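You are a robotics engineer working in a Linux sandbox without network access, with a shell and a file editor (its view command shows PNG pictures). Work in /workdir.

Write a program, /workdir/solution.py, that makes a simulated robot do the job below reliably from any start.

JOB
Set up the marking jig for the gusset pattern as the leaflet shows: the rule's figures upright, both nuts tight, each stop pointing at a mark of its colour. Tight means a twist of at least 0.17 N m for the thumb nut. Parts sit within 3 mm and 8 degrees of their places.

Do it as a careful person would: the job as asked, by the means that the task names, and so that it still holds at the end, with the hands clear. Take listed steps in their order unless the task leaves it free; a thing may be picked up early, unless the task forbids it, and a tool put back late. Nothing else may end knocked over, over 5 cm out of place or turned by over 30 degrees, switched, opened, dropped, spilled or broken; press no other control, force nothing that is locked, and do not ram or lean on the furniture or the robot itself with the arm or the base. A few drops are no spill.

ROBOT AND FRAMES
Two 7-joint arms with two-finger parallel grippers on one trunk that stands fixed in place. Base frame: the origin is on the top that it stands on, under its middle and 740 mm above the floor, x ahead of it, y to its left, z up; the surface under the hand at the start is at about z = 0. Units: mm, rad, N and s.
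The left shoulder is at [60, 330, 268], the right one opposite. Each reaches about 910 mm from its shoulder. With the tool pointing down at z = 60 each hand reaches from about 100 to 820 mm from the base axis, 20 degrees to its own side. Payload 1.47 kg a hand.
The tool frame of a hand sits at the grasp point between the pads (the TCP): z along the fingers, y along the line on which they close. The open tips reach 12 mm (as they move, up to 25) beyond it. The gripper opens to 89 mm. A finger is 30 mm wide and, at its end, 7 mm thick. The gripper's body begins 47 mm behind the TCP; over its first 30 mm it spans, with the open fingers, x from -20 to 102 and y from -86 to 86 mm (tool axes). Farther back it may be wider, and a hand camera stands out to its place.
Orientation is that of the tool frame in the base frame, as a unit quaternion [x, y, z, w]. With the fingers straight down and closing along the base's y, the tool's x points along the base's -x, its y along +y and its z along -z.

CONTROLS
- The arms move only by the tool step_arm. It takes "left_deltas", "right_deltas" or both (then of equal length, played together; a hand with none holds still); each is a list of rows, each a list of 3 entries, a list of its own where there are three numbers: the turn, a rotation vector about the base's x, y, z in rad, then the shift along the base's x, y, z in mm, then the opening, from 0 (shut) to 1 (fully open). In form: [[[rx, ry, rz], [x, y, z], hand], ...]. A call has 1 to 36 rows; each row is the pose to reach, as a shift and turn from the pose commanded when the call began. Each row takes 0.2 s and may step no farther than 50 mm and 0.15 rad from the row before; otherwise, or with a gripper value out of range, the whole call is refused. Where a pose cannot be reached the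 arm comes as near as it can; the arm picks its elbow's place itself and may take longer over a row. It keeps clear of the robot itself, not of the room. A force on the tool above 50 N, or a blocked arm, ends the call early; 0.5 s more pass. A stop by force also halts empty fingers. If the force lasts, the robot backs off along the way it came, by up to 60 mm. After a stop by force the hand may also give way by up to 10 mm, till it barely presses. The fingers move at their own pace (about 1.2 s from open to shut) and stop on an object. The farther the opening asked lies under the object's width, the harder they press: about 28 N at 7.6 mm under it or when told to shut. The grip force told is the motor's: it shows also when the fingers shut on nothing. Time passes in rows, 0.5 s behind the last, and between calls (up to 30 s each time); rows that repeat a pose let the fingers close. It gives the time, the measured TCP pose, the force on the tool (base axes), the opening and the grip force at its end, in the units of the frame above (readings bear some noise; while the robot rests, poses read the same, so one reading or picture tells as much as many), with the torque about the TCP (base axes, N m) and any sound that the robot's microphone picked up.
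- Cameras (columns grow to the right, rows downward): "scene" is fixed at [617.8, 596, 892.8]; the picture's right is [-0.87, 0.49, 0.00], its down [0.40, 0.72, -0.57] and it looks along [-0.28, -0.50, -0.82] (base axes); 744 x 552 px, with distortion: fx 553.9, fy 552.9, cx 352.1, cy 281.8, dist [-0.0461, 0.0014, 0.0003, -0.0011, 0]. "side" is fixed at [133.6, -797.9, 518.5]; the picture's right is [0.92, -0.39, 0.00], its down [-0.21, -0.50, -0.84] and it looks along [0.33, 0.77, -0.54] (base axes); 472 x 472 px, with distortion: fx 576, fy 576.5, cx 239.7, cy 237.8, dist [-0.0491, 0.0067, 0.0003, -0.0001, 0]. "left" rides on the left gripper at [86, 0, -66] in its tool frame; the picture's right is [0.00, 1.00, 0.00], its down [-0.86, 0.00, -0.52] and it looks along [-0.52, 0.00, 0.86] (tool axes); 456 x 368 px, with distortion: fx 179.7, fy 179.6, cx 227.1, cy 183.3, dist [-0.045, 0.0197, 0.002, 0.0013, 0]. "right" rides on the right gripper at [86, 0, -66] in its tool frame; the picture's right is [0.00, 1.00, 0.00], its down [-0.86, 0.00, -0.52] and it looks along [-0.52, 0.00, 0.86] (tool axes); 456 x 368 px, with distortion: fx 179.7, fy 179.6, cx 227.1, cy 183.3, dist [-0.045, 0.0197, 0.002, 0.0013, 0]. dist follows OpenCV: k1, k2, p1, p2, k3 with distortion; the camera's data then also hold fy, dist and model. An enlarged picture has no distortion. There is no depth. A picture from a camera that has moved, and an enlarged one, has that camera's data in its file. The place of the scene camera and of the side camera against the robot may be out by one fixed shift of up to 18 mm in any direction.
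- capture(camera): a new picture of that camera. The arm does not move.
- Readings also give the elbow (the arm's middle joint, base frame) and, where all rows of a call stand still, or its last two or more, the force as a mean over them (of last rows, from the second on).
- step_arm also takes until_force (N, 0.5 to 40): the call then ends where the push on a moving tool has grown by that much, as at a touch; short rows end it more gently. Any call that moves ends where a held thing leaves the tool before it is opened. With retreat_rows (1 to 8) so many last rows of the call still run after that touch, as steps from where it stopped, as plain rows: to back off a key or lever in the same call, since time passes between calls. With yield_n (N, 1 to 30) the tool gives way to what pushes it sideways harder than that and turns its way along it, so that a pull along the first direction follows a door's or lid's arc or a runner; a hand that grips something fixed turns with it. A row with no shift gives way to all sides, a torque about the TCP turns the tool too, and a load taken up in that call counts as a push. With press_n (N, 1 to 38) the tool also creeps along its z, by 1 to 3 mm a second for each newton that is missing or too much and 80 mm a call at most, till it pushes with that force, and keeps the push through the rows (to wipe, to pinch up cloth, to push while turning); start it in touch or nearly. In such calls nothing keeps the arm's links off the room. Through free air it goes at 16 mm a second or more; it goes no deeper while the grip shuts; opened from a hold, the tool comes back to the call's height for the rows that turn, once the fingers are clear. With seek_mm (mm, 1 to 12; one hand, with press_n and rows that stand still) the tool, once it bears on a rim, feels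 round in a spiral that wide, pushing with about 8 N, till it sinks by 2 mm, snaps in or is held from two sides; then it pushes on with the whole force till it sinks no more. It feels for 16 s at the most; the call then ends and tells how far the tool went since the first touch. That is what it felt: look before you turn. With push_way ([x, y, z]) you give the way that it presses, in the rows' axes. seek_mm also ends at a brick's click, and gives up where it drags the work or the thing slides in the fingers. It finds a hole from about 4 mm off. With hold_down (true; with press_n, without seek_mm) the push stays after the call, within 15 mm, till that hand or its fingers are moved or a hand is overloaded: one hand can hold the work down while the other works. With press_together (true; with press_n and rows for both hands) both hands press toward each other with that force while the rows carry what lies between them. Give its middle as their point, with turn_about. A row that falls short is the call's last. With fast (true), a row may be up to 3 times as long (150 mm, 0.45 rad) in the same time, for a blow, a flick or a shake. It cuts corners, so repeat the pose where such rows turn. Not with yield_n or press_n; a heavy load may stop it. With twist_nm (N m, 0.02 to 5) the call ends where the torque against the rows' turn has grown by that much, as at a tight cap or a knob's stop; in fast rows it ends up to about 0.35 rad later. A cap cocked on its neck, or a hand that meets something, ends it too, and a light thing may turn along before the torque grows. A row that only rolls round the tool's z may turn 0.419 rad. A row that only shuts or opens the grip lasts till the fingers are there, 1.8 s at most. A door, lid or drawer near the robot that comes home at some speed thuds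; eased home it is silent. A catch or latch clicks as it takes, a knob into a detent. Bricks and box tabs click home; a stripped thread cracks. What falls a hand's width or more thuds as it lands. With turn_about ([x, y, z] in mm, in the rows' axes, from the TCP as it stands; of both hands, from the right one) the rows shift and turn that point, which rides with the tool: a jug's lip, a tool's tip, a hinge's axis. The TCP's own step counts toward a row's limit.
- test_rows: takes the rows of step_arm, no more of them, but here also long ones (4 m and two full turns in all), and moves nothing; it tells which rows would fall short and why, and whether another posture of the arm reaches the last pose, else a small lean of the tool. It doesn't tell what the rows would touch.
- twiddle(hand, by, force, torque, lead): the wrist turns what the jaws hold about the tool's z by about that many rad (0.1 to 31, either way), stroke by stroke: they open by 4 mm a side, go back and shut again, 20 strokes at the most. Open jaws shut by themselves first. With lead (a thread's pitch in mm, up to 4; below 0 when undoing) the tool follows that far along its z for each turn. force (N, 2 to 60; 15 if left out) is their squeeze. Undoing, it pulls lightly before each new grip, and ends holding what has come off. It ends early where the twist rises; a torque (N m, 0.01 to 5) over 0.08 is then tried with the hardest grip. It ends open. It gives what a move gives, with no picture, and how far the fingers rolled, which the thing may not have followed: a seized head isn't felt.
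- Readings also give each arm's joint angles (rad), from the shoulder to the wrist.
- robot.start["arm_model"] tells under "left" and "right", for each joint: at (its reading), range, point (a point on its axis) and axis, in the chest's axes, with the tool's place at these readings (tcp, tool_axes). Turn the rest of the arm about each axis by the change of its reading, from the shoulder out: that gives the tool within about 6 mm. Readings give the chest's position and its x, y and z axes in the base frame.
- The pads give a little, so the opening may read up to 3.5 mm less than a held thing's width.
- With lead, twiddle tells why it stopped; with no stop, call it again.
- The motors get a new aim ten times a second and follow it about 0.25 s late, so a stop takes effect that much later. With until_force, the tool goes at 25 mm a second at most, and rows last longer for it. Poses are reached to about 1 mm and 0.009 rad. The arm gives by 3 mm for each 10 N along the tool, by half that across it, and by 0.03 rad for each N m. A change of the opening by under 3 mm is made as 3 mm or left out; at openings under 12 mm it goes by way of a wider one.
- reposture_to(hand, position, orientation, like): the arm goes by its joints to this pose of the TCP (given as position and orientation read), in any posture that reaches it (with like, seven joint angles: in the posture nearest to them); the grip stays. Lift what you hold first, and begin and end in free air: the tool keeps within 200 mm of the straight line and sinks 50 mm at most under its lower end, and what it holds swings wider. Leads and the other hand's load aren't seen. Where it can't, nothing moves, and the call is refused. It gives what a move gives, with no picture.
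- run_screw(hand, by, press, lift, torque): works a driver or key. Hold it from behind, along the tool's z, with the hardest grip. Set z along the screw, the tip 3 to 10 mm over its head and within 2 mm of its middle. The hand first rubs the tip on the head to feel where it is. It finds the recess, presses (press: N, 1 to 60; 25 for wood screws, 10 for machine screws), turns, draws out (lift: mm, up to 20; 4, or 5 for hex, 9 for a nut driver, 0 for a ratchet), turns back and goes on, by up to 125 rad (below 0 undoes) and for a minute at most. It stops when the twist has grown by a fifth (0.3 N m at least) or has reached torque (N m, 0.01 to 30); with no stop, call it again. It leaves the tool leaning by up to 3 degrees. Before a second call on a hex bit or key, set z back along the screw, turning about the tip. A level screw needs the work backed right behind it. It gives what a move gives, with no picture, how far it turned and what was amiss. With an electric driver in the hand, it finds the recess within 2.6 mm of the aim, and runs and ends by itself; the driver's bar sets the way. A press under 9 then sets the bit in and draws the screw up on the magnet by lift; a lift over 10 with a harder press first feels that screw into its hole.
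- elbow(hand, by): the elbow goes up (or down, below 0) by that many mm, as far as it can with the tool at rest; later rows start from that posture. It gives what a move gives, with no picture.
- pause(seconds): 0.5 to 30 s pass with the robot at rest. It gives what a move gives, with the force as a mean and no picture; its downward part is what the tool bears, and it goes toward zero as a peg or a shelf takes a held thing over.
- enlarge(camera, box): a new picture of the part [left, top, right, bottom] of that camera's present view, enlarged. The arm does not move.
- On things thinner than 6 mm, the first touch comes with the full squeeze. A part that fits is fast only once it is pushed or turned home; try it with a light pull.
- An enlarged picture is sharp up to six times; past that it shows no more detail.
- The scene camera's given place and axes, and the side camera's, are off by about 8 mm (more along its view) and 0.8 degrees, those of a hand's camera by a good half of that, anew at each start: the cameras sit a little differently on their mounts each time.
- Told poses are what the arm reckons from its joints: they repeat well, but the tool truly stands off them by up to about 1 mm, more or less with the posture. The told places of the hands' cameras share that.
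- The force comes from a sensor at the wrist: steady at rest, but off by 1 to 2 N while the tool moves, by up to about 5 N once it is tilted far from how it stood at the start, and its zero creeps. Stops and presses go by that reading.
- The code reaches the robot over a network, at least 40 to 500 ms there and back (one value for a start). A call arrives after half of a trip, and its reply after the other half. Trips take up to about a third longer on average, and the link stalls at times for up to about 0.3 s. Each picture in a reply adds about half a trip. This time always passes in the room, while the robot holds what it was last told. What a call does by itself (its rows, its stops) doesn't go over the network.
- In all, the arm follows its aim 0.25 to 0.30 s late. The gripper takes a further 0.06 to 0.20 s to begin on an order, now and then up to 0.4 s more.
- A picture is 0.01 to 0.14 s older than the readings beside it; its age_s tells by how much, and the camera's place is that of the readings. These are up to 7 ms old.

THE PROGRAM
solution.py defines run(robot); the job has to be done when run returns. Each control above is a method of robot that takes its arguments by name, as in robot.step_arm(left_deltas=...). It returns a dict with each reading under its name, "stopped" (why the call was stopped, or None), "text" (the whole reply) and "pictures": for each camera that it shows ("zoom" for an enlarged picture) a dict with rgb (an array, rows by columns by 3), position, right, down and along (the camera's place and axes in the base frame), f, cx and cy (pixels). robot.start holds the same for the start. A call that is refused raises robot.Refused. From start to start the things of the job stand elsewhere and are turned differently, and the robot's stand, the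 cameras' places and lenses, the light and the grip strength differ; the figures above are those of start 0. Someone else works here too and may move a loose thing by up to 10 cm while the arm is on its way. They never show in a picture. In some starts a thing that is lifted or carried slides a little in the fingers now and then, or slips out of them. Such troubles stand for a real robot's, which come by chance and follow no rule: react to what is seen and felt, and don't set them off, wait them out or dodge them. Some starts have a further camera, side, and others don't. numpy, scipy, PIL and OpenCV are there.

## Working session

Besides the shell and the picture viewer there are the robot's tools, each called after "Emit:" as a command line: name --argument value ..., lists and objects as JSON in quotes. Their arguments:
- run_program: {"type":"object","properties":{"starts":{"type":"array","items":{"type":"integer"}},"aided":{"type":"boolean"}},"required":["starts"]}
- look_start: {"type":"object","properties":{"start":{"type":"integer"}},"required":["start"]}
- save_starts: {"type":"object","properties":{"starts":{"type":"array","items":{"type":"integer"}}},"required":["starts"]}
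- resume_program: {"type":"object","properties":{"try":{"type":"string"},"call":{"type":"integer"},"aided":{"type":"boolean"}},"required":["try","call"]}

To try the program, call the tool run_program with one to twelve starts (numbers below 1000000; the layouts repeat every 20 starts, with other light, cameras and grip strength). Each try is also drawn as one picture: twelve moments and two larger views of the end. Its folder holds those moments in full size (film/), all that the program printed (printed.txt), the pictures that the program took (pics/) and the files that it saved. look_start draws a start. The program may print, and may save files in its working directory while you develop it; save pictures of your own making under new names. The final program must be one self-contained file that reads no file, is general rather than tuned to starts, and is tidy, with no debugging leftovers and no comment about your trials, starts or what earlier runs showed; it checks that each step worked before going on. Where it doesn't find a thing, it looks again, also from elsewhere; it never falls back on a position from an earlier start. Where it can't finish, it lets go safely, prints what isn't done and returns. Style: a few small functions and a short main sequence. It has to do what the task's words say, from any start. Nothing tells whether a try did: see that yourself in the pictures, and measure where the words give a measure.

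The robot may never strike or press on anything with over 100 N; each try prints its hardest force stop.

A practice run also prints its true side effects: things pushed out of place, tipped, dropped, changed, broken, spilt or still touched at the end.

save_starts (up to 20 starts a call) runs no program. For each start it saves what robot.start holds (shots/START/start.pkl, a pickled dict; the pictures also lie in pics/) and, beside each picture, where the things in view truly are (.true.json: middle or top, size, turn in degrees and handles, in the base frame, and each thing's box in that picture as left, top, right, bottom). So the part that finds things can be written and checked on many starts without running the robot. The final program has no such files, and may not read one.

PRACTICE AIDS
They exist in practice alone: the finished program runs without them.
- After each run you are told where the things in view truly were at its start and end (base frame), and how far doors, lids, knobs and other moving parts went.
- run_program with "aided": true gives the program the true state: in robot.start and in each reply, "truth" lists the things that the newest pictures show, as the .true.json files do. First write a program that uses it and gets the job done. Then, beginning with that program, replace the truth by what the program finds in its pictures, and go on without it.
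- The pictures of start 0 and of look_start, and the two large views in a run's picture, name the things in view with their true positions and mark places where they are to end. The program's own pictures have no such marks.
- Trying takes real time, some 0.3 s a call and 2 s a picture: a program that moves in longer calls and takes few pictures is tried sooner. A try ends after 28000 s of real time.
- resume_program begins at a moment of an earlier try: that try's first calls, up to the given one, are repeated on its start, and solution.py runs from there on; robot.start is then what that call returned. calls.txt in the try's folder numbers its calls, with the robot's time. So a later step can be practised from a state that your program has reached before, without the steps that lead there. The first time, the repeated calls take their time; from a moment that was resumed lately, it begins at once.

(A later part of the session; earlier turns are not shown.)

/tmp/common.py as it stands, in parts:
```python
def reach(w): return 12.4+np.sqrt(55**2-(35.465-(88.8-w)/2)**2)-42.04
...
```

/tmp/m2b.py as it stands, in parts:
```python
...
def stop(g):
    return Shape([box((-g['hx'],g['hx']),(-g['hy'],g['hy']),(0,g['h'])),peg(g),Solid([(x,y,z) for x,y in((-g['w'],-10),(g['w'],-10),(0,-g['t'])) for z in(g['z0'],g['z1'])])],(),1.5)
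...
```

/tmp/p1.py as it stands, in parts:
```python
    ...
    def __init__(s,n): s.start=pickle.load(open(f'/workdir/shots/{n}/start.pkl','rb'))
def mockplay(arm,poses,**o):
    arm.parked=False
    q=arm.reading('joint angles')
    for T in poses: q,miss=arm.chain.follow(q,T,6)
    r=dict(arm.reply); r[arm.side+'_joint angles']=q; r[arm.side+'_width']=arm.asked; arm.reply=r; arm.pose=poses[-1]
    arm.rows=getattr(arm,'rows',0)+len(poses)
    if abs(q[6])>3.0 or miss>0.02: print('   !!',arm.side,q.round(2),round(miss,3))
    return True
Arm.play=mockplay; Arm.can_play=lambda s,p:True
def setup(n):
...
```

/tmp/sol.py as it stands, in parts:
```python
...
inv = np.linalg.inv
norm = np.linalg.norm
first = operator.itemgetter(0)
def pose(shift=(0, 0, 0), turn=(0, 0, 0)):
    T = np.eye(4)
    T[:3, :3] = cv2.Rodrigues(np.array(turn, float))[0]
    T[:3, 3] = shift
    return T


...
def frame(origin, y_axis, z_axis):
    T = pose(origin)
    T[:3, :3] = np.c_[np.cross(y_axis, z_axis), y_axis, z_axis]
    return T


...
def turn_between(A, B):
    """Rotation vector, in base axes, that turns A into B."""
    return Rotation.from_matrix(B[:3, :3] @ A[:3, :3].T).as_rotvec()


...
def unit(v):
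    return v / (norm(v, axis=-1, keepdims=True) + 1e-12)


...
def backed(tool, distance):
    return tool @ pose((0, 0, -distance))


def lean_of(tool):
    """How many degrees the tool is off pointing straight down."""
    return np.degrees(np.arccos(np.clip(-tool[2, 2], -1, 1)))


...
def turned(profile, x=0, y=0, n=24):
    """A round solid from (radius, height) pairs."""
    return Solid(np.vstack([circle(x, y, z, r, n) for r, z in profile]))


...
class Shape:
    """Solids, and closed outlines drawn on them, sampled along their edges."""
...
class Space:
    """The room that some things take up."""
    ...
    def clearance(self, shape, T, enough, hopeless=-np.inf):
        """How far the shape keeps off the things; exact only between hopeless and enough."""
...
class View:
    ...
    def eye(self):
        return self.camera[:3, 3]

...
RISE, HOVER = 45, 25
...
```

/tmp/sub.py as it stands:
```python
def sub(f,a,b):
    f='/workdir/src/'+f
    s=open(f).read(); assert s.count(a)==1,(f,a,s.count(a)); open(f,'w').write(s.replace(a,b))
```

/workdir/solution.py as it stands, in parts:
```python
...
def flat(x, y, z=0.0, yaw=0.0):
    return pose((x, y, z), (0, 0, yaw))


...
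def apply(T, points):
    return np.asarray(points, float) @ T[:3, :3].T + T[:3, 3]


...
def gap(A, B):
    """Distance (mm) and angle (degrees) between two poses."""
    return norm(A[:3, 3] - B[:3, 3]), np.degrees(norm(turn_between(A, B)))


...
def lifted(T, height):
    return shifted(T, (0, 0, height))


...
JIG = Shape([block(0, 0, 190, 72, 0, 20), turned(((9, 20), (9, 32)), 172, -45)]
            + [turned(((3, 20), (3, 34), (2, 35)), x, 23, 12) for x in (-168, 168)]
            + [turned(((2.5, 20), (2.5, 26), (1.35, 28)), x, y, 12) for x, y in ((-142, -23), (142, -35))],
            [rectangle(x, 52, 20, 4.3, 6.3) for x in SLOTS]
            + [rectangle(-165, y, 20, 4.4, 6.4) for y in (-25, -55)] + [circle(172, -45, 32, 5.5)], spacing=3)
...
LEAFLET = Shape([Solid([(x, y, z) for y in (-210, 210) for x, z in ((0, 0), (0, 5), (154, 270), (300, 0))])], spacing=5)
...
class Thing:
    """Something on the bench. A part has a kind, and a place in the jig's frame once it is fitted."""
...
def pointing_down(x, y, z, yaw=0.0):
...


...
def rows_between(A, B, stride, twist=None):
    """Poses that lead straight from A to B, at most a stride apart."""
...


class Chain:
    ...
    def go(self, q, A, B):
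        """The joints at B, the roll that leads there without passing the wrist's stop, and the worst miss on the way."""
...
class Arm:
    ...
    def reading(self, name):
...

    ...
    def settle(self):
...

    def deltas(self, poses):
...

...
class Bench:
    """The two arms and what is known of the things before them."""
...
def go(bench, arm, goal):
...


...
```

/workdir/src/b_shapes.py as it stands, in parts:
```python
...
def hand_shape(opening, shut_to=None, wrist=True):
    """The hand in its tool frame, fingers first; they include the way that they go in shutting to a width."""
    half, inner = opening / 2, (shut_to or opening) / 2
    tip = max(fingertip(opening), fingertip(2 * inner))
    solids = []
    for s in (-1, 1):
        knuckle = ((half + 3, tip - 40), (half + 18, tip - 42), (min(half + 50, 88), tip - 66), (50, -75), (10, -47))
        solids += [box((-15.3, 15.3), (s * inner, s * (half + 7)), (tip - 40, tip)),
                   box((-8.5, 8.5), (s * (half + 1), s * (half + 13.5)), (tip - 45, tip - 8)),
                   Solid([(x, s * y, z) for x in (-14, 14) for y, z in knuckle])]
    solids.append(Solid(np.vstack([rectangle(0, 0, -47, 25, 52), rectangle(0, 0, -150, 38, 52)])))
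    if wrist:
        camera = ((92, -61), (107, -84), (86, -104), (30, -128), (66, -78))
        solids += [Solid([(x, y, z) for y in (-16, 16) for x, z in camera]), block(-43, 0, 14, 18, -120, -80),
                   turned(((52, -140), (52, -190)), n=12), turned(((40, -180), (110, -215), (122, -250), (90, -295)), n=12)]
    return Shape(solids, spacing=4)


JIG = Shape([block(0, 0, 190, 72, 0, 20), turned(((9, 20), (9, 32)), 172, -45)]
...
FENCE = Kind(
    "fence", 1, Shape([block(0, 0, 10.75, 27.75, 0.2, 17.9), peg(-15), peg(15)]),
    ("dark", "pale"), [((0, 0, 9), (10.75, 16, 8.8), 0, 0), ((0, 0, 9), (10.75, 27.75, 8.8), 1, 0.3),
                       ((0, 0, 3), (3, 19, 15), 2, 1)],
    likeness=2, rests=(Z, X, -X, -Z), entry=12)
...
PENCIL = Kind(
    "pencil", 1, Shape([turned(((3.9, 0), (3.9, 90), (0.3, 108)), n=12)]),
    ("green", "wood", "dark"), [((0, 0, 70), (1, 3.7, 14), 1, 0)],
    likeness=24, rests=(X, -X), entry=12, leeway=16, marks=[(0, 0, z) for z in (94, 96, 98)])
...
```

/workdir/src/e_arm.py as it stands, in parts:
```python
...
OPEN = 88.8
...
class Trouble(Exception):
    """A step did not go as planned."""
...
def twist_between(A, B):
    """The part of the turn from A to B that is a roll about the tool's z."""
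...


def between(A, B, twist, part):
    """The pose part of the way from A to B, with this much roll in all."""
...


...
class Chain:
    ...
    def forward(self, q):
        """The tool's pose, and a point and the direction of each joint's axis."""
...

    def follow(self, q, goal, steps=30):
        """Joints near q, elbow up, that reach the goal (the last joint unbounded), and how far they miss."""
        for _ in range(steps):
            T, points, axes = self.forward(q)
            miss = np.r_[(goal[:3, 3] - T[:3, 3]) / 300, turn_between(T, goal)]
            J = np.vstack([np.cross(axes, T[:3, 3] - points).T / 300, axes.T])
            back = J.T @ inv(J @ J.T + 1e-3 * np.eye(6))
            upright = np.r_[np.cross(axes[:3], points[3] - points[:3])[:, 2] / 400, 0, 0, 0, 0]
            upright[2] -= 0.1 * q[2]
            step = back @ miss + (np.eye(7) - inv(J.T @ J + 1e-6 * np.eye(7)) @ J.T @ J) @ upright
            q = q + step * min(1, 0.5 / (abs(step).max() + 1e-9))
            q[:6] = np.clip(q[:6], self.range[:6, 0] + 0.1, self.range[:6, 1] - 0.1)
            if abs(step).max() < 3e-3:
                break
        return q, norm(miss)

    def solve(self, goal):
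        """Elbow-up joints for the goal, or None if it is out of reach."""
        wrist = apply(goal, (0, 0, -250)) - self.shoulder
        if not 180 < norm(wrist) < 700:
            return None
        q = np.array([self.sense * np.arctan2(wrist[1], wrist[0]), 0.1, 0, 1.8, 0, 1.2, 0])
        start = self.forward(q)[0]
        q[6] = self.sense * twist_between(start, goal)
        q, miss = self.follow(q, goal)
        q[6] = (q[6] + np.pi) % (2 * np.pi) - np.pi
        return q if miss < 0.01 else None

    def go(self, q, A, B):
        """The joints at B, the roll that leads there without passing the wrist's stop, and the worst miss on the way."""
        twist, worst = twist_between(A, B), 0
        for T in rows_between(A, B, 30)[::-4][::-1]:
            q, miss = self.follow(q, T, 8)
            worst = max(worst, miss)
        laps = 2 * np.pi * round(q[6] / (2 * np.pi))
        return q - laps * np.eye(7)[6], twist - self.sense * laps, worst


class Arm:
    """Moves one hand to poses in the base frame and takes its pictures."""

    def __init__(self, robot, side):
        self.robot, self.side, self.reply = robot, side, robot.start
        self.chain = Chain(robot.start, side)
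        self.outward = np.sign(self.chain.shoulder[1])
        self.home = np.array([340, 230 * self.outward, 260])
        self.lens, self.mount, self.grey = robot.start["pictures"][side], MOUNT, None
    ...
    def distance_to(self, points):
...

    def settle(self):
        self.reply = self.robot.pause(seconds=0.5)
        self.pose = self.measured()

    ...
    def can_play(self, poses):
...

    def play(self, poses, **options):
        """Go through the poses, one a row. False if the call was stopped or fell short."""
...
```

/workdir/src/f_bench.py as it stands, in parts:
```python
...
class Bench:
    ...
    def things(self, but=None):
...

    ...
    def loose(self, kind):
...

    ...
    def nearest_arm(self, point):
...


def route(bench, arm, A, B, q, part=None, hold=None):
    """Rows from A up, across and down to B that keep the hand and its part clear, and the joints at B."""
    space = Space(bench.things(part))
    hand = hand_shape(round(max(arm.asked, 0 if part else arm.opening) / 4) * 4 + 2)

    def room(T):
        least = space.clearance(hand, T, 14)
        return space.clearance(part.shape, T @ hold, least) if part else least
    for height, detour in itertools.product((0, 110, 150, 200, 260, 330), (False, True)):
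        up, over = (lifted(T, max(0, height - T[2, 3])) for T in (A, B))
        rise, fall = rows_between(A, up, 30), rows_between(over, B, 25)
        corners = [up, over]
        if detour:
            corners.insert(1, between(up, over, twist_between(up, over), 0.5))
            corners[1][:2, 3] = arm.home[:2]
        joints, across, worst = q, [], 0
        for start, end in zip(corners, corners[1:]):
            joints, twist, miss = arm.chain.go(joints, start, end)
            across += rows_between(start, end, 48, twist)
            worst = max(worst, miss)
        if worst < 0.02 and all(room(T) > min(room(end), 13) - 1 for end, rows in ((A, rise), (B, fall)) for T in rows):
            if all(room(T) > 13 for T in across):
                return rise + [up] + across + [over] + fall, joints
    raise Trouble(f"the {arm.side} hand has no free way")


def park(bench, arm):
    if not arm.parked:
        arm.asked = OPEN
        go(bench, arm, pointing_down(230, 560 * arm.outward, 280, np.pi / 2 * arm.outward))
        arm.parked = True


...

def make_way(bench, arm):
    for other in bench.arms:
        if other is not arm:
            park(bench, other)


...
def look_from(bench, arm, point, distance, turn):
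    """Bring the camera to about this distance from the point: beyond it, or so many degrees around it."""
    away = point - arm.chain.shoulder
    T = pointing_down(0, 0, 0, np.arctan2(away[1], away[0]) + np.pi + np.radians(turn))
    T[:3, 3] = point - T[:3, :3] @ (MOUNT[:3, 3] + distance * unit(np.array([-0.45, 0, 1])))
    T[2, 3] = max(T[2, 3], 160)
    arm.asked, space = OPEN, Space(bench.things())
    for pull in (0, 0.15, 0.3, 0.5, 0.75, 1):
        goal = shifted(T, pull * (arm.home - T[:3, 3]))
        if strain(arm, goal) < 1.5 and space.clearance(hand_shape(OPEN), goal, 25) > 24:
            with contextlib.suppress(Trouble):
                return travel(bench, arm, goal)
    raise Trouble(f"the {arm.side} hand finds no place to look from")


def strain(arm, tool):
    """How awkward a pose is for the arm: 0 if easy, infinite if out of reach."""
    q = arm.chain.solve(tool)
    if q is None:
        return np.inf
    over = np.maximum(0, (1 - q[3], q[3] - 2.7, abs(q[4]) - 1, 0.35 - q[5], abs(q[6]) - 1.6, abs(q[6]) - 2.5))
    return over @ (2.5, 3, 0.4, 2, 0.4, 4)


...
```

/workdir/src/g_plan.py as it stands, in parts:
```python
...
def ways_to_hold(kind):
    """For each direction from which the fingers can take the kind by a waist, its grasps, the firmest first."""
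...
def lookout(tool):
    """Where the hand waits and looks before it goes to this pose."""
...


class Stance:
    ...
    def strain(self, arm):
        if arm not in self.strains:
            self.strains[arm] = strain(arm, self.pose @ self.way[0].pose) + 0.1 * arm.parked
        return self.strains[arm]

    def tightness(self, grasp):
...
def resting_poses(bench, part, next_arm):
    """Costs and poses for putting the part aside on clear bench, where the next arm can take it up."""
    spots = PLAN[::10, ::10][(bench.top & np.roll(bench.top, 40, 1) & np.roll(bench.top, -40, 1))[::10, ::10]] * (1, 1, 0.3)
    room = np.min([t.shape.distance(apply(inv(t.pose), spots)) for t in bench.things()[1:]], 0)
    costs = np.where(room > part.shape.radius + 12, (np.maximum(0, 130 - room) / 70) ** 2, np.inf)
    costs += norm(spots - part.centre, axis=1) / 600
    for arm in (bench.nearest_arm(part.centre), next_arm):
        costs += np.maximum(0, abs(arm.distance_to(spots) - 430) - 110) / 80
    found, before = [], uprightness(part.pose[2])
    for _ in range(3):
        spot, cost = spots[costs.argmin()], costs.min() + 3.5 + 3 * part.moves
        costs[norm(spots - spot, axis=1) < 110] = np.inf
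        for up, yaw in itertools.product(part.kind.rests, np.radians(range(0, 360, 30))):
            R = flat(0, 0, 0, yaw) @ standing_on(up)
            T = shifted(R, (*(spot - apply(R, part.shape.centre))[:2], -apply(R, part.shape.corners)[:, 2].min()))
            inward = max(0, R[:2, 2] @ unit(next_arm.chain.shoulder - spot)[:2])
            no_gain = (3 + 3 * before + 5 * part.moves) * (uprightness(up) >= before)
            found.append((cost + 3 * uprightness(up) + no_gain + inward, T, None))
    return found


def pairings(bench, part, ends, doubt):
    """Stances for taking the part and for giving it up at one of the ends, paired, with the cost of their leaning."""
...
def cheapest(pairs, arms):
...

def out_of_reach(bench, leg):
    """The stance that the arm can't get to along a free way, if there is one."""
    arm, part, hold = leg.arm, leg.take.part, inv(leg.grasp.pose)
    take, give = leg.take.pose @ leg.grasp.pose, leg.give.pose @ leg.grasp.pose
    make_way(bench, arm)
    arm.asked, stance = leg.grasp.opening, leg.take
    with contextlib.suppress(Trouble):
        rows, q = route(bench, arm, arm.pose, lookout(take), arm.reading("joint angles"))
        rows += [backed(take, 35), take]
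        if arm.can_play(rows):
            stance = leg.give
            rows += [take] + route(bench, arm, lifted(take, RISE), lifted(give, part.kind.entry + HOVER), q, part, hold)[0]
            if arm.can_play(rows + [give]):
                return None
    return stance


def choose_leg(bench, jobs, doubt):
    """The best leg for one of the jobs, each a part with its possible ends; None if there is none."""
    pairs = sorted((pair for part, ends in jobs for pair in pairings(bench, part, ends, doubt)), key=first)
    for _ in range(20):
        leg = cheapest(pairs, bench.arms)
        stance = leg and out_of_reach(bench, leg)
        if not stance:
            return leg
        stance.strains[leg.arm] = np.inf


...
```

```bash
cd /workdir; cat src/*.py > solution.py; cat >> solution.py <<'EOF'


def run(robot):
    b = Bench(robot); L, Rr = b.arms
    th = {t["name"]: t for t in robot.start["truth"]}
    J = flat(*th["marking jig"]["centre"][:2], 0, np.radians(th["marking jig"]["yaw"]))
    b.jig = Thing(JIG, J); b.leaflet = Thing(LEAFLET, flat(560, J[1, 3]))
    stud = min((apply(J, (x, 23, 52)) for x in (-168, 168)), key=lambda p: p[0])
    cup = min((apply(J, p) for p in ((172, -45, 100), (-165, -40, 45))), key=lambda p: p[0])
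    Rr.asked = L.asked = 36
    T = pointing_down(290, 600, 280, np.radians(230))
    go(b, L, T)
    go(b, Rr, pointing_down(300, 50, 200, np.pi * 1.3))
    UP = [-0.86, -0.42, 0, 2.3, 0, 1.26, 0]
    for q in (UP, [0.3, -0.85, -0.85, 2.25, -0.65, 1.5, 0.6], [0.7, -1.17, -0.95, 2.21, -0.87, 1.77, 0.84], [-2.44, 1.17, 2.19, 2.21, -0.87, 1.77, 0.84], UP):
        try:
            L.reply = robot.reposture_to(hand="left", position=T[:3, 3].tolist(), orientation=Rotation.from_matrix(T[:3, :3]).as_quat().tolist(), like=q)
        except robot.Refused as e:
            print("refused", str(e)[:200]); continue
        L.settle()
        out = []
        for P in (stud, cup):
            for yaw in range(0, 360, 30):
                G = pointing_down(*P, np.radians(yaw))
                A = pointing_down(300, 50, 200, np.radians(yaw))
                q, twist, miss = Rr.chain.go(Rr.reading("joint angles"), Rr.pose, A)
                rows = rows_between(Rr.pose, A, 100, twist)[::-2][::-1] + [lifted(G, 100), lifted(G, 50), G]
                out.append("o" if "right hand would fall short" not in robot.test_rows(**Rr.deltas(rows)) else "X")
            out.append(" ")
        print("".join(out), L.reading("joint angles").round(2), L.reading("elbow"), L.reply["time_s"], np.round(gap(T, L.pose), 1))
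EOF
```

```text
(no output)
```

Emit:
run_program --starts '[3,10,14]' --aided true

```text
start 3: the program ran to its end; ended at 46 s after 132 calls; force stops 0; side effects: none; picture: runs/013_start3/film.png
truly, at the start (base frame, mm): marking jig middle [363.0, 258.0, 18.0], turned 2.0 degrees; gusset pattern middle [337.0, 600.0, 22.0], turned 0.0 degrees; inch rule middle [336.0, 522.0, 23.0], turned 0.0 degrees; end fence middle [316.0, 462.0, 24.0], turned -90.0 degrees; short pencil middle [226.0, 462.0, 61.0], turned -90.0 degrees; try square middle [248.0, -90.0, 17.0], turned 0.0 degrees; brass weight middle [418.0, -167.0, 25.0], turned 116.0 degrees; brass weight middle [325.0, -177.0, 25.0], turned 9.0 degrees; red notch stop middle [337.0, -51.0, 23.0], turned 180.0 degrees; yellow notch stop middle [429.0, 12.0, 23.0], turned -162.0 degrees; red notch stop middle [529.0, -209.0, 8.0], turned 6.0 degrees; blue notch stop middle [349.0, -16.0, 15.0], turned 4.0 degrees; red notch stop middle [424.0, -35.0, 15.0], turned -15.0 degrees; yellow notch stop middle [402.0, -109.0, 25.0], turned -80.0 degrees; blue notch stop middle [564.0, -78.0, 8.0], turned 67.0 degrees; thumb nut middle [406.0, 461.0, 20.0], turned -90.0 degrees
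truly, at the end (base frame, mm): marking jig middle [363.0, 258.0, 18.0], turned 2.0 degrees; gusset pattern middle [337.0, 600.0, 22.0], turned 0.0 degrees; inch rule middle [336.0, 522.0, 23.0], turned 0.0 degrees; end fence middle [316.0, 462.0, 24.0], turned -90.0 degrees; short pencil middle [226.0, 462.0, 61.0], turned -90.0 degrees; try square middle [248.0, -90.0, 17.0], turned 0.0 degrees; brass weight middle [418.0, -167.0, 25.0], turned 116.0 degrees; brass weight middle [325.0, -177.0, 25.0], turned 9.0 degrees; red notch stop middle [337.0, -51.0, 23.0], turned 180.0 degrees; yellow notch stop middle [429.0, 12.0, 23.0], turned -162.0 degrees; red notch stop middle [529.0, -209.0, 8.0], turned 6.0 degrees; blue notch stop middle [349.0, -16.0, 15.0], turned 4.0 degrees; red notch stop middle [424.0, -35.0, 15.0], turned -15.0 degrees; yellow notch stop middle [402.0, -109.0, 25.0], turned -80.0 degrees; blue notch stop middle [564.0, -78.0, 8.0], turned 67.0 degrees; thumb nut middle [406.0, 461.0, 20.0], turned -90.0 degrees
XXXXXXXXXXXX oXXoXXXXXXXX  [-0.87 -0.42  0.    2.3   0.    1.26  0.01] [ 15.1 276.  557.1] 13.7 [0.5 0.3]
XooooooooooX oooooooooooo  [ 0.37 -0.81 -0.9   2.25 -0.61  1.48  0.58] [-101.8  435.9  494.1] 20.2 [0.3 0.2]
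XooooooooooX oooooooooooo  [ 0.68 -1.14 -0.95  2.21 -0.85  1.74  0.83] [-110.8  522.1  418.1] 25.7 [0.4 0.2]
XoooooooooXX oooooooooooo  [-2.45  1.16  2.19  2.21 -0.86  1.76  0.84] [-109.9  525.9  414. ] 34.7 [0.5 0.2]
XXXXXXXXXXXX oXXoXXXXXXXX  [-0.88 -0.42  0.02  2.3   0.01  1.26  0.  ] [ 15.9 273.8 556.9] 42.7 [0.5 0.1]

start 10: the program ran to its end; ended at 77 s after 132 calls; force stops 0; side effects: none; picture: runs/013_start10/film.png
truly, at the start (base frame, mm): marking jig middle [277.0, 141.0, 18.0], turned 166.0 degrees; gusset pattern middle [351.0, 637.0, 22.0], turned -1.0 degrees; inch rule middle [350.0, 559.0, 23.0], turned -1.0 degrees; end fence middle [180.0, 504.0, 21.0], turned -136.0 degrees; short pencil middle [239.0, 500.0, 61.0], turned -91.0 degrees; try square middle [216.0, -99.0, 17.0], turned -91.0 degrees; brass weight middle [204.0, -181.0, 25.0], turned -60.0 degrees; brass weight middle [364.0, -210.0, 25.0], turned -166.0 degrees; red notch stop middle [279.0, -87.0, 23.0], turned -42.0 degrees; yellow notch stop middle [465.0, -56.0, 23.0], turned -112.0 degrees; red notch stop middle [435.0, -213.0, 25.0], turned -91.0 degrees; blue notch stop middle [397.0, -36.0, 20.0], turned 131.0 degrees; red notch stop middle [412.0, -107.0, 23.0], turned 124.0 degrees; yellow notch stop middle [360.0, -162.0, 25.0], turned -91.0 degrees; blue notch stop middle [507.0, -135.0, 16.0], turned 139.0 degrees; thumb nut middle [418.0, 480.0, 14.0], turned -116.0 degrees
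truly, at the end (base frame, mm): marking jig middle [277.0, 141.0, 18.0], turned 166.0 degrees; gusset pattern middle [351.0, 637.0, 22.0], turned -1.0 degrees; inch rule middle [350.0, 559.0, 23.0], turned -1.0 degrees; end fence middle [180.0, 504.0, 21.0], turned -136.0 degrees; short pencil middle [239.0, 500.0, 61.0], turned -91.0 degrees; try square middle [216.0, -99.0, 17.0], turned -91.0 degrees; brass weight middle [204.0, -181.0, 25.0], turned -60.0 degrees; brass weight middle [364.0, -210.0, 25.0], turned -166.0 degrees; red notch stop middle [279.0, -87.0, 23.0], turned -42.0 degrees; yellow notch stop middle [465.0, -56.0, 23.0], turned -112.0 degrees; red notch stop middle [435.0, -213.0, 25.0], turned -91.0 degrees; blue notch stop middle [397.0, -36.0, 20.0], turned 131.0 degrees; red notch stop middle [412.0, -107.0, 23.0], turned 124.0 degrees; yellow notch stop middle [360.0, -162.0, 25.0], turned -91.0 degrees; blue notch stop middle [507.0, -135.0, 16.0], turned 139.0 degrees; thumb nut middle [418.0, 480.0, 14.0], turned -116.0 degrees
XXXXXXXXXXXX XXXXXXXXXXXX  [-0.87 -0.42  0.    2.3   0.    1.26  0.  ] [ 13.9 274.9 556.9] 16.8 [0.2 0.2]
ooooooooooXX XXXXXXXXXXXX  [ 0.36 -0.81 -0.9   2.26 -0.61  1.48  0.58] [-102.   436.1  494. ] 29.0 [0.5 0.2]
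ooooooooooXX XXXXXXXXXXXX  [ 0.67 -1.14 -0.95  2.22 -0.85  1.74  0.82] [-111.2  522.   418.1] 40.2 [0.6 0.2]
oooooooooooo XXXXXXXXXXXX  [-2.45  1.16  2.19  2.21 -0.86  1.76  0.83] [-109.9  526.   413.9] 54.6 [0.1 0.2]
XXXXXXXXXXXX XXXXXXXXXXXX  [-0.88 -0.42  0.02  2.3   0.    1.26  0.  ] [ 15.9 275.  556.9] 68.4 [0.4 0.2]

start 14: the program ran to its end; ended at 89 s after 132 calls; force stops 0; side effects: none; picture: runs/013_start14/film.png
truly, at the start (base frame, mm): marking jig middle [334.0, 176.0, 18.0], turned 175.0 degrees; gusset pattern middle [376.0, 564.0, 22.0], turned 1.0 degrees; inch rule middle [379.0, 486.0, 23.0], turned 1.0 degrees; end fence middle [350.0, 388.0, 20.0], turned 46.0 degrees; short pencil middle [270.0, 423.0, 61.0], turned -89.0 degrees; try square middle [271.0, -135.0, 17.0], turned 95.0 degrees; brass weight middle [297.0, -237.0, 25.0], turned 103.0 degrees; brass weight middle [368.0, -119.0, 25.0], turned -103.0 degrees; red notch stop middle [422.0, -136.0, 25.0], turned -92.0 degrees; yellow notch stop middle [504.0, -68.0, 25.0], turned 35.0 degrees; red notch stop middle [508.0, -282.0, 13.0], turned 69.0 degrees; blue notch stop middle [422.0, -40.0, 16.0], turned -11.0 degrees; red notch stop middle [531.0, -136.0, 23.0], turned 22.0 degrees; yellow notch stop middle [420.0, -186.0, 25.0], turned -92.0 degrees; blue notch stop middle [496.0, -189.0, 25.0], turned -92.0 degrees; thumb nut middle [445.0, 405.0, 16.0], turned -69.0 degrees
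truly, at the end (base frame, mm): marking jig middle [334.0, 176.0, 18.0], turned 175.0 degrees; gusset pattern middle [376.0, 564.0, 22.0], turned 1.0 degrees; inch rule middle [379.0, 486.0, 23.0], turned 1.0 degrees; end fence middle [350.0, 388.0, 20.0], turned 46.0 degrees; short pencil middle [270.0, 423.0, 61.0], turned -89.0 degrees; try square middle [271.0, -135.0, 17.0], turned 95.0 degrees; brass weight middle [297.0, -237.0, 25.0], turned 103.0 degrees; brass weight middle [368.0, -119.0, 25.0], turned -103.0 degrees; red notch stop middle [422.0, -136.0, 25.0], turned -92.0 degrees; yellow notch stop middle [504.0, -68.0, 25.0], turned 35.0 degrees; red notch stop middle [508.0, -282.0, 13.0], turned 69.0 degrees; blue notch stop middle [422.0, -40.0, 16.0], turned -11.0 degrees; red notch stop middle [531.0, -136.0, 23.0], turned 22.0 degrees; yellow notch stop middle [420.0, -186.0, 25.0], turned -92.0 degrees; blue notch stop middle [496.0, -189.0, 25.0], turned -92.0 degrees; thumb nut middle [445.0, 405.0, 16.0], turned -69.0 degrees
oooooooXoXXo XXXXXXXXXXXX  [-0.87 -0.42  0.01  2.3   0.    1.26  0.01] [ 14.9 275.  557. ] 17.3 [0.4 0.2]
oooooooooooo XoooooooooXX  [ 0.36 -0.81 -0.9   2.26 -0.61  1.48  0.58] [-102.8  435.9  493. ] 31.4 [0.3 0.3]
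oooooooooooo XoooooooooXX  [ 0.68 -1.14 -0.95  2.22 -0.86  1.74  0.83] [-112.   522.2  417.1] 45.0 [0.7 0.3]
oooooooooooo ooooooooooXX  [-2.45  1.16  2.19  2.21 -0.86  1.76  0.83] [-110.   526.   414.1] 62.1 [0.5 0.1]
oooooooXoXXo XXXXXXXXXXXX  [-0.88 -0.42  0.01  2.3   0.    1.26  0.  ] [ 14.9 274.9 556.7] 78.2 [0.3 0.1]
```

```bash
cd /workdir
python - <<'EOF'
import sys; sys.path.insert(0,'/tmp')
from sub import sub
sub('b_shapes.py','''                   turned(((52, -140), (52, -190)), n=12), turned(((40, -180), (110, -215), (122, -250), (90, -295)), n=12)]
    return Shape(solids, spacing=4)

''','''                   turned(((50, -140), (50, -270)), n=12)]
    return Shape(solids, spacing=4)


WRIST = Shape([turned(((30, -180), (70, -215), (82, -250), (60, -295)), 42, 0, 12)], spacing=20)''')
sub('e_arm.py','''    def settle(self):''','''    def wrist(self, tool):
        """The frame of the wrist's housing, which stands out toward the shoulder."""
        inward = (self.chain.shoulder - tool[:3, 3]) * (1, 1, 0)
        return frame(tool[:3, 3], unit(np.cross(tool[:3, 2], inward)), tool[:3, 2])

    def reposture(self, joints):
        """Swing the elbow so that the joints come near these, with the tool staying where it is."""
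        orientation = Rotation.from_matrix(self.pose[:3, :3]).as_quat().tolist()
        with contextlib.suppress(self.robot.Refused):
            self.robot.reposture_to(hand=self.side, position=self.pose[:3, 3].tolist(), orientation=orientation, like=joints)
        self.settle()

    def settle(self):''')
sub('f_bench.py','''        least = space.clearance(hand, T, 14)
''','''        least = space.clearance(hand, T, space.clearance(WRIST, arm.wrist(T), 14))
''')
sub('f_bench.py','''    if not arm.parked:
        arm.asked = OPEN
        go(bench, arm, pointing_down(230, 560 * arm.outward, 280, np.pi / 2 * arm.outward))
''','''    """Take the hand to its side of the bench and lean the upper arm away from the middle."""
    if not arm.parked:
        arm.asked = OPEN
        go(bench, arm, pointing_down(290, 600 * arm.outward, 280, np.radians(230) * arm.outward))
        arm.reposture([0.3, -0.85, -0.85, 2.25, -0.65, 1.5, 0.6])
''')
sub('f_bench.py','''if strain(arm, goal) < 1.5 and''','''if strain(arm, goal, space) < 1.5 and''')
sub('f_bench.py','''def strain(arm, tool):
    """How awkward a pose is for the arm: 0 if easy, infinite if out of reach."""
    q = arm.chain.solve(tool)
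    if q is None:
''','''def strain(arm, tool, space):
    """How awkward a pose is for the arm: 0 if easy, infinite if out of reach."""
    q = arm.chain.solve(tool)
    if q is None or space.clearance(WRIST, arm.wrist(tool), 8) < 8:
''')
sub('g_plan.py','''strain(arm, self.pose @ self.way[0].pose) +''','''strain(arm, self.pose @ self.way[0].pose, self.space) +''')
sub('g_plan.py','''    for _ in range(3):
        spot''','''    for _ in range(4):
        spot''')
s=open('/tmp/p1.py').read()
s=s.replace("Arm.play=mockplay;","""def mockre(arm,j):
    r=dict(arm.reply); r[arm.side+'_joint angles']=np.array(j); arm.reply=r
Arm.reposture=mockre; Arm.play=mockplay;""").replace("arm.chain.follow(q,T,6)","arm.chain.follow(q,T,12)")
open('/tmp/p1.py','w').write(s)
EOF
export OMP_NUM_THREADS=1 OPENBLAS_NUM_THREADS=1 PYTHONUNBUFFERED=1; (timeout 560 python /tmp/p1.py 2 3 4 5 6 7 > /tmp/o1.txt 2>&1 &  timeout 560 python /tmp/p1.py 8 10 11 14 18 > /tmp/o2.txt 2>&1; wait); cat /tmp/o1.txt /tmp/o2.txt | grep -v -E "up +[0-4]?[0-9] .*SEAT"
```

```text
== start 2 [333. 148.] 155
  nut         l up  90 w 24.0 gc1.5 lean 30> 60 str 0.0 0.3 tight 0.3 1.1 rest [604. 400.   0.] up0 4.5s
  XX fence no grasp reaches the fence
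  yellow stop r up 180 w 15.6 gc2.0 lean 60> 30 str 1.1 0.0 tight 1.1 1.7 rest [247. -18.  10.] up90 6.6s
  yellow stop r up  90 w 15.6 gc0.7 lean 40> 50 str 0.7 1.1 tight 0.3 0.0 rest [362. -36.  12.] up0 3.1s
  XX yellow stop the right hand has no free way
  XX blue stop the right hand has no free way
  XX blue stop the right hand has no free way
  XX try square the right hand has no free way
  XX weight the right hand has no free way
  XX weight the right hand has no free way
  XX pencil the right hand has no free way
  legs 10 rows [305, 258]
== start 3 [364. 259.] 2
  nut         l up   0 w 24.0 gc0.0 lean  0>  0 str 0.0 0.0 tight 0.3 0.0 rest [584. 500.   0.] up0 1.1s
  nut         l up   0 w 24.0 gc0.0 lean  0>  0 str 0.0 0.0 tight 0.3 0.0 rest [324. 100.   0.] up0 0.8s
  red stop    r up  90 w 19.5 gc1.6 lean 40> 50 str 0.0 0.4 tight 0.3 0.0 rest [322.  96.  12.] up0 2.6s
   !! right [0.23 1.75 0.03 0.05 0.05 2.54 0.13] 0.614
  XX the right hand has no free way
  XX red stop the right hand has no free way
  XX red stop the right hand has no free way
  blue stop   l up  90 w 19.5 gc1.6 lean 40> 50 str 0.3 0.0 tight 0.3 0.0 rest [202.  84.  12.] up0 2.2s
  blue stop   r up  90 w 31.8 gc1.0 lean  0>  0 str 0.0 0.0 tight 0.3 0.0 rest [400. 105.   8.] up90 3.5s
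  blue stop   r up  90 w 19.5 gc1.6 lean 40> 50 str 0.0 0.2 tight 0.3 0.0 rest [506. 124.  12.] up0 1.1s
   !! right [0.68 1.75 0.12 0.05 0.41 2.3  0.89] 0.592
  XX the right hand has no free way
  XX blue stop the right hand has no free way
  XX try square the right hand has no free way
  legs 17 rows [396, 430]
== start 4 [317.  20.] -95
  fence       r up  90 w 55.5 gc0.9 lean 10> 10 str 0.1 0.1 tight 0.3 0.0 rest [167.  21.  11.] up90 2.2s
  fence       l up  90 w 55.5 gc0.4 lean  0>  0 str 0.4 0.1 tight 0.3 0.0 rest [ 101. -140.   11.] up90 2.3s
  fence       l up  90 w 55.5 gc1.7 lean 30> 60 str 0.0 2.1 tight 0.3 0.2 SEAT 0.4s
  red stop    r up 180 w 15.6 gc1.0 lean  0>  0 str 0.0 0.0 tight 0.3 0.0 rest [ 584. -195.   20.] up180 6.8s
  red stop    r up 180 w 15.6 gc1.4 lean 30> 60 str 0.0 0.9 tight 1.7 0.1 rest [466. -83.  10.] up90 4.2s
  red stop    r up  90 w 15.6 gc0.7 lean 30> 60 str 0.0 0.4 tight 0.3 0.1 rest [ 582. -196.   12.] up0 2.0s
  legs 20 rows [441, 553]
== start 5 [399.  21.] -90
  red stop    r up  90 w 19.5 gc1.5 lean 40> 50 str 0.4 1.0 tight 1.8 0.9 SEAT 1.5s
  blue stop   r up 180 w 15.6 gc1.3 lean 10> 10 str 0.1 0.1 tight 0.4 0.0 rest [204. -35.  20.] up180 8.1s
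  blue stop   l up 180 w 15.6 gc1.4 lean 30> 60 str 0.1 1.3 tight 1.7 0.1 rest [261. -62.  10.] up90 5.5s
  blue stop   l up  90 w 15.6 gc1.4 lean 30> 60 str 0.0 0.9 tight 1.7 0.0 SEAT 0.6s
  legs 17 rows [536, 335]
== start 6 [328.  37.] -157
  red stop    r up  90 w 15.6 gc0.7 lean 40> 50 str 0.1 0.4 tight 0.3 0.0 rest [ 604. -335.   12.] up0 1.8s
  legs 16 rows [424, 384]
== start 7 [ 329. -156.] 169
  red stop    r up  90 w 19.5 gc0.6 lean  0>  0 str 0.0 0.0 tight 0.4 0.0 rest [  98. -659.    8.] up90 1.7s
  red stop    r up  90 w 19.5 gc1.5 lean 50> 40 str 0.0 0.3 tight 0.3 0.0 rest [468. -18.  12.] up0 1.1s
  yellow stop r up 180 w 15.6 gc1.4 lean 30> 60 str 0.7 0.6 tight 0.7 0.4 rest [462. -17.  10.] up90 6.2s
  yellow stop r up  90 w 15.6 gc1.0 lean 40> 50 str 0.3 0.0 tight 0.3 0.2 rest [359. -20.  12.] up0 2.1s
  legs 19 rows [270, 679]
== start 8 [329.  70.] -120
  red stop    l up 180 w 15.6 gc2.0 lean 30> 60 str 0.2 0.7 tight 1.6 0.2 rest [421. -62.  10.] up90 6.2s
  red stop    l up  90 w 15.6 gc0.1 lean  0>  0 str 0.0 0.0 tight 0.3 0.0 rest [446.  23.  10.] up90 2.5s
  red stop    r up  90 w 15.6 gc1.4 lean 30> 60 str 1.6 1.1 tight 1.7 0.0 SEAT 0.8s
  legs 17 rows [583, 352]
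== start 10 [277. 141.] 166
  blue stop   r up 180 w 15.6 gc0.8 lean  0>  0 str 0.0 0.0 tight 0.3 0.0 rest [129.  40.  20.] up180 9.5s
  blue stop   r up 180 w 15.6 gc0.4 lean 10> 10 str 0.0 0.3 tight 0.3 0.0 rest [386. 316.  20.] up180 4.1s
  blue stop   l up 180 w 15.6 gc1.4 lean 30> 60 str 0.5 1.6 tight 1.7 0.1 rest [444. 384.  10.] up90 4.1s
  blue stop   r up  90 w 15.6 gc0.7 lean 40> 50 str 0.2 0.3 tight 0.3 0.0 rest [422. 284.  12.] up0 1.5s
  XX pencil no grasp reaches the pencil
  legs 18 rows [375, 484]
== start 11 [268.  89.] 41
  red stop    r up 180 w 15.6 gc1.4 lean 30> 60 str 0.0 1.7 tight 0.9 0.1 rest [364. -56.  10.] up90 5.2s
  red stop    r up  90 w 15.6 gc1.4 lean 30> 60 str 0.2 1.0 tight 1.7 0.0 SEAT 0.5s
  yellow stop r up  90 w 19.5 gc1.5 lean 60> 30 str 0.9 0.0 tight 0.9 0.1 SEAT 0.8s
   !! right [1.04 1.4  0.11 0.05 0.09 2.24 0.4 ] 0.057
   !! right [ 0.97  1.96  0.41  0.05 -1.3   2.84 -0.51] 1.952
   !! right [ 1.27  1.96  0.46  0.05 -1.39  2.75 -0.45] 2.121
  XX the right hand has no free way
  XX blue stop the right hand has no free way
  XX try square the right hand has no free way
  XX weight the right hand has no free way
  XX weight the right hand has no free way
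  XX pencil the right hand has no free way
  legs 11 rows [212, 353]
== start 14 [334. 176.] 175
  red stop    r up 109 w 19.5 gc1.7 lean 59> 50 str 1.7 0.1 tight 0.3 0.0 rest [204.  35.  12.] up0 0.9s
  legs 16 rows [393, 360]
== start 18 [361.  89.] -177
  blue stop   r up  90 w 19.5 gc1.5 lean 50> 40 str 0.8 0.0 tight 0.4 0.0 rest [122.   4.  12.] up0 1.9s
  legs 16 rows [488, 301]
```

```bash
cd /workdir; python - <<'EOF'
import sys,re; sys.path.insert(0,'/tmp')
from sub import sub
s=open('src/e_arm.py').read()
a=s.index('    def follow(self'); b=s.index('class Arm:')
s=s[:a]+'''    def solve(self, goal):
        """Joints that reach the goal with the elbow up, or None if it is out of reach."""
        wrist = apply(goal, (0, 0, -250)) - self.shoulder
        if not 180 < norm(wrist) < 720:
            return None
        q = np.array([self.sense * np.arctan2(wrist[1], wrist[0]), 0.1, 0, 1.8, 0, 1.2, 0])
        q[6] = self.sense * twist_between(self.forward(q)[0], goal)
        for _ in range(30):
            T, points, axes = self.forward(q)
            miss = np.r_[(goal[:3, 3] - T[:3, 3]) / 300, turn_between(T, goal)]
            J = np.vstack([np.cross(axes, T[:3, 3] - points).T / 300, axes.T])
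            rise = np.r_[np.cross(axes[:3], points[3] - points[:3])[:, 2] / 400, 0, 0, 0, 0] - 0.1 * q * np.eye(7)[2]
            step = J.T @ inv(J @ J.T + 1e-3 * np.eye(6)) @ miss + rise - inv(J.T @ J + 1e-6 * np.eye(7)) @ J.T @ J @ rise
            q = q + step * min(1, 0.5 / (abs(step).max() + 1e-9))
            q[:6] = np.clip(q[:6], self.range[:6, 0] + 0.1, self.range[:6, 1] - 0.1)
            if abs(step).max() < 3e-3:
                break
        q[6] = (q[6] + np.pi) % (2 * np.pi) - np.pi
        return q if norm(miss) < 0.01 else None

    def twist_to(self, q, goal):
        """The roll that leads from these joints to the goal without passing the wrist's stop."""
        start, end = self.forward(q)[0], self.solve(goal)
        short = twist_between(start, goal)
        halfway = start if end is None else self.forward((q + end) / 2)[0]
        return min(short, short - np.copysign(2 * np.pi, short), key=lambda t: gap(between(start, goal, t, 0.5), halfway)[1])


'''+s[b:]
open('src/e_arm.py','w').write(s)
s=open('src/f_bench.py').read()
a=s.index('def route('); b=s.index('def make_way')
s=s[:a]+'''def routes(bench, arm, A, B, twist, part=None, hold=None):
    """Ways from A up, across and down to B that keep the hand and its part clear, the lowest first."""
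    space = Space(bench.things(part))
    hand = hand_shape(round(max(arm.asked, 0 if part else arm.opening) / 4) * 4 + 2)

    def room(T):
        least = space.clearance(hand, T, space.clearance(WRIST, arm.wrist(T), 14))
        least = min(least, (arm.distance_to(apply(T, (0, 0, -250))) - 200) / 4)
        return space.clearance(part.shape, T @ hold, least) if part else least

    def needed(T):
        return min(13, *(had - 1 + norm((T - end)[:2, 3]) / 10 + gap(T, end)[1] / 8 for end, had in ends))
    ends = [(T, room(T)) for T in (A, B)]
    for height, detour in itertools.product((0, 110, 150, 200, 260, 330), (False, True)):
        up, over = (lifted(T, max(0, height - T[2, 3])) for T in (A, B))
        middle = between(up, over, twist, 0.5)
        middle[:2, 3] = arm.home[:2] if detour else middle[:2, 3]
        across = rows_between(up, middle, 48, twist / 2) + rows_between(middle, over, 48, twist / 2)
        rows = rows_between(A, up, 30) + [up] + across + [over] + rows_between(over, B, 25)
        if all(room(T) > needed(T) for T in rows):
            yield rows


def way_to(bench, arm, goal, then=()):
    """Rows that bring the hand to the goal so that it can go on through the further poses; None if there are none."""
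    twist = arm.chain.twist_to(arm.reading("joint angles"), goal)
    ways = itertools.islice(routes(bench, arm, arm.pose, goal, twist, arm.part, arm.hold), 4)
    return next((rows for rows in ways if arm.can_play([*rows, *then])), None)


def go(bench, arm, goal):
    rows = way_to(bench, arm, goal)
    if not rows or not arm.play(rows):
        raise Trouble(f"the {arm.side} hand {'was stopped on its' if rows else 'has no free'} way")


def park(bench, arm):
    """Take the hand to its side of the bench and lean the upper arm away from the middle."""
    if not arm.parked:
        arm.asked = OPEN
        go(bench, arm, pointing_down(290, 600 * arm.outward, 280, np.radians(230) * arm.outward))
        arm.reposture([0.3, -0.85, -0.85, 2.25, -0.65, 1.5, 0.6])
        arm.parked = True


'''+s[b:]
open('src/f_bench.py','w').write(s)
s=open('src/g_plan.py').read()
a=s.index('def out_of_reach('); b=s.index('def choose_leg')
s=s[:a]+'''def out_of_reach(bench, leg):
    """The stance that the arm can't get to along a free way, if there is one."""
    arm, part = leg.arm, leg.take.part
    take, give = leg.take.pose @ leg.grasp.pose, leg.give.pose @ leg.grasp.pose
    make_way(bench, arm)
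    arm.asked, taking = leg.grasp.opening, [backed(take, 35), take]
    if not way_to(bench, arm, lookout(take), taking):
        return leg.take
    start, end = lifted(take, RISE), lifted(give, part.kind.entry + HOVER)
    carries = routes(bench, arm, start, end, arm.chain.twist_to(arm.chain.solve(take), end), part, inv(leg.grasp.pose))
    if not any(way_to(bench, arm, lookout(take), taking + rows + [give, lookout(give)]) for rows in itertools.islice(carries, 3)):
        return leg.give
    return None


'''+s[b:]
open('src/g_plan.py','w').write(s)
s=open('/tmp/p1.py').read()
a=s.index('def mockplay'); b=s.index('def mockre')
s=s[:a]+'''def mockplay(arm,poses,**o):
    arm.parked=False
    q=arm.chain.solve(poses[-1])
    if q is None: print('   !!',arm.side,poses[-1][:3,3].round()); q=arm.reading('joint angles')
    r=dict(arm.reply); r[arm.side+'_joint angles']=q; r[arm.side+'_width']=arm.asked; arm.reply=r; arm.pose=poses[-1]
    arm.rows=getattr(arm,'rows',0)+len(poses)
    return True
'''+s[b:].replace("Arm.can_play=lambda s,p:True","Arm.can_play=lambda s,p:all(s.chain.solve(T) is not None for T in p[-3:])")
open('/tmp/p1.py','w').write(s)
EOF
cat > /tmp/p2.py <<'EOF'
exec(open('/tmp/p1.py').read().rsplit("if __name__",1)[0])
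def why(b,kind,place):
    part=b.loose(kind)[0]; goal=b.jig.pose@place
    seats=[(0, goal @ turn, place @ turn) for turn in kind.turns]
    for name,ends in(('seat',seats),('rest',resting_poses(b,part,b.nearest_arm(goal[:3,3])))):
        pairs=list(pairings(b,part,ends,0)); takes={id(p[1]):p[1] for p in pairs}.values(); gives={id(p[2]):p[2] for p in pairs}.values()
        print(name,len(pairs),min(e[0] for e in ends))
        for nm,st in(('take',takes),('give',gives)):
            st=list(st)[::max(1,len(st)//150)]
            print(' ',nm,len(st),[sum(np.isfinite(s.strain(a)) for s in st) for a in b.arms],sum(any(np.isfinite(s.tightness(g)) for g in s.way) for s in st),[sum(np.isfinite(s.strain(a)) and any(np.isfinite(s.tightness(g)) for g in s.way) for s in st) for a in b.arms])
        t=time.time(); leg=cheapest(sorted(pairs,key=first),b.arms); print(' ',leg and (leg.arm.side,lean_of(leg.give.pose@leg.grasp.pose),out_of_reach(b,leg)),time.time()-t)
why(setup(10),PENCIL,flat(172,-45,20)); why(setup(2),FENCE,flat(-165,-40,20))
EOF
export OMP_NUM_THREADS=1 OPENBLAS_NUM_THREADS=1 PYTHONUNBUFFERED=1; python /tmp/p2.py
```

```text
seat 0 0
  take 0 [0, 0] 0 [0, 0]
  give 0 [0, 0] 0 [0, 0]
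  None 6.67572021484375e-06
rest 9216 6.866623333410278
  take 192 [np.int64(136), np.int64(16)] 162 [np.int64(126), np.int64(16)]
  give 192 [np.int64(136), np.int64(44)] 0 [np.int64(0), np.int64(0)]
  None 3.5164177417755127
seat 14 0
  take 7 [np.int64(0), np.int64(0)] 0 [np.int64(0), np.int64(0)]
  give 14 [np.int64(9), np.int64(9)] 8 [np.int64(8), np.int64(8)]
  None 4.482269287109375e-05
rest 2976 4.203566507585356
  take 48 [np.int64(36), np.int64(8)] 0 [np.int64(0), np.int64(0)]
  give 157 [np.int64(140), np.int64(86)] 120 [np.int64(116), np.int64(72)]
  None 7.671778202056885
```

```bash
cd /workdir; cat > /tmp/p2.py <<'EOF'
exec(open('/tmp/p1.py').read().rsplit("if __name__",1)[0])
b=setup(2); part=b.loose(FENCE)[0]
sp=Space(b.things()); res=[]
for way in ways_to_hold(FENCE):
    for turn in FENCE.turns:
        T=part.pose@turn
        if lean_of(T@way[0].pose)<62:
            for g in way:
                tool=T@g.pose
                c=min(sp.clearance(g.hand,X,3.5,-3) for X in (tool,backed(tool,12),backed(tool,35),lifted(tool,20),lookout(tool)))
                if c>-3: res.append((c,g,tool))
res.sort(key=lambda r:-r[0])
for c,g,tool in res[:12]:
    print(round(c,1),g.width,g.opening,round(g.cost,2),round(lean_of(tool)),[(i,round(Space([t]).clearance(g.hand,tool,9),1)) for i,t in enumerate(b.things()) if Space([t]).clearance(g.hand,tool,9)<5])
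print([(i,t.kind and t.kind.name) for i,t in enumerate(b.things())])
EOF
export OMP_NUM_THREADS=1 OPENBLAS_NUM_THREADS=1 PYTHONUNBUFFERED=1; python /tmp/p2.py
```

```text
-1.6 30 36 2.95 8 [(4, np.float64(-1.6)), (6, np.float64(2.5))]
-1.6 30 36 2.95 8 [(4, np.float64(-1.6)), (6, np.float64(2.5))]
-1.6 30 36 3.11 8 [(4, np.float64(-1.6)), (6, np.float64(2.5))]
-1.6 30 36 3.11 8 [(4, np.float64(-1.6)), (6, np.float64(2.5))]
-2.1 30 41 2.35 8 [(4, np.float64(-2.1)), (6, np.float64(2.5))]
-2.1 30 41 2.35 8 [(4, np.float64(-2.1)), (6, np.float64(2.5))]
-2.1 30 41 2.51 8 [(4, np.float64(-2.1)), (6, np.float64(2.5))]
-2.1 30 41 2.51 8 [(4, np.float64(-2.1)), (6, np.float64(2.5))]
-2.2 30 36 3.04 17 [(4, np.float64(-2.2)), (6, np.float64(2.5)), (7, np.float64(-1.9))]
-2.2 30 36 3.04 17 [(4, np.float64(-2.2)), (6, np.float64(2.5)), (7, np.float64(-1.9))]
-2.6 30 36 3.04 8 [(4, np.float64(-2.6)), (6, np.float64(2.5))]
-2.6 30 36 3.04 8 [(4, np.float64(-2.6)), (6, np.float64(2.5))]
[(0, None), (1, None), (2, None), (3, None), (4, None), (5, None), (6, 'fence'), (7, 'pencil'), (8, 'try square'), (9, 'weight'), (10, 'weight'), (11, 'red stop'), (12, 'yellow stop'), (13, 'red stop'), (14, 'blue stop'), (15, 'red stop'), (16, 'yellow stop'), (17, 'blue stop'), (18, 'nut'), (19, 'rule'), (20, 'pattern')]
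```

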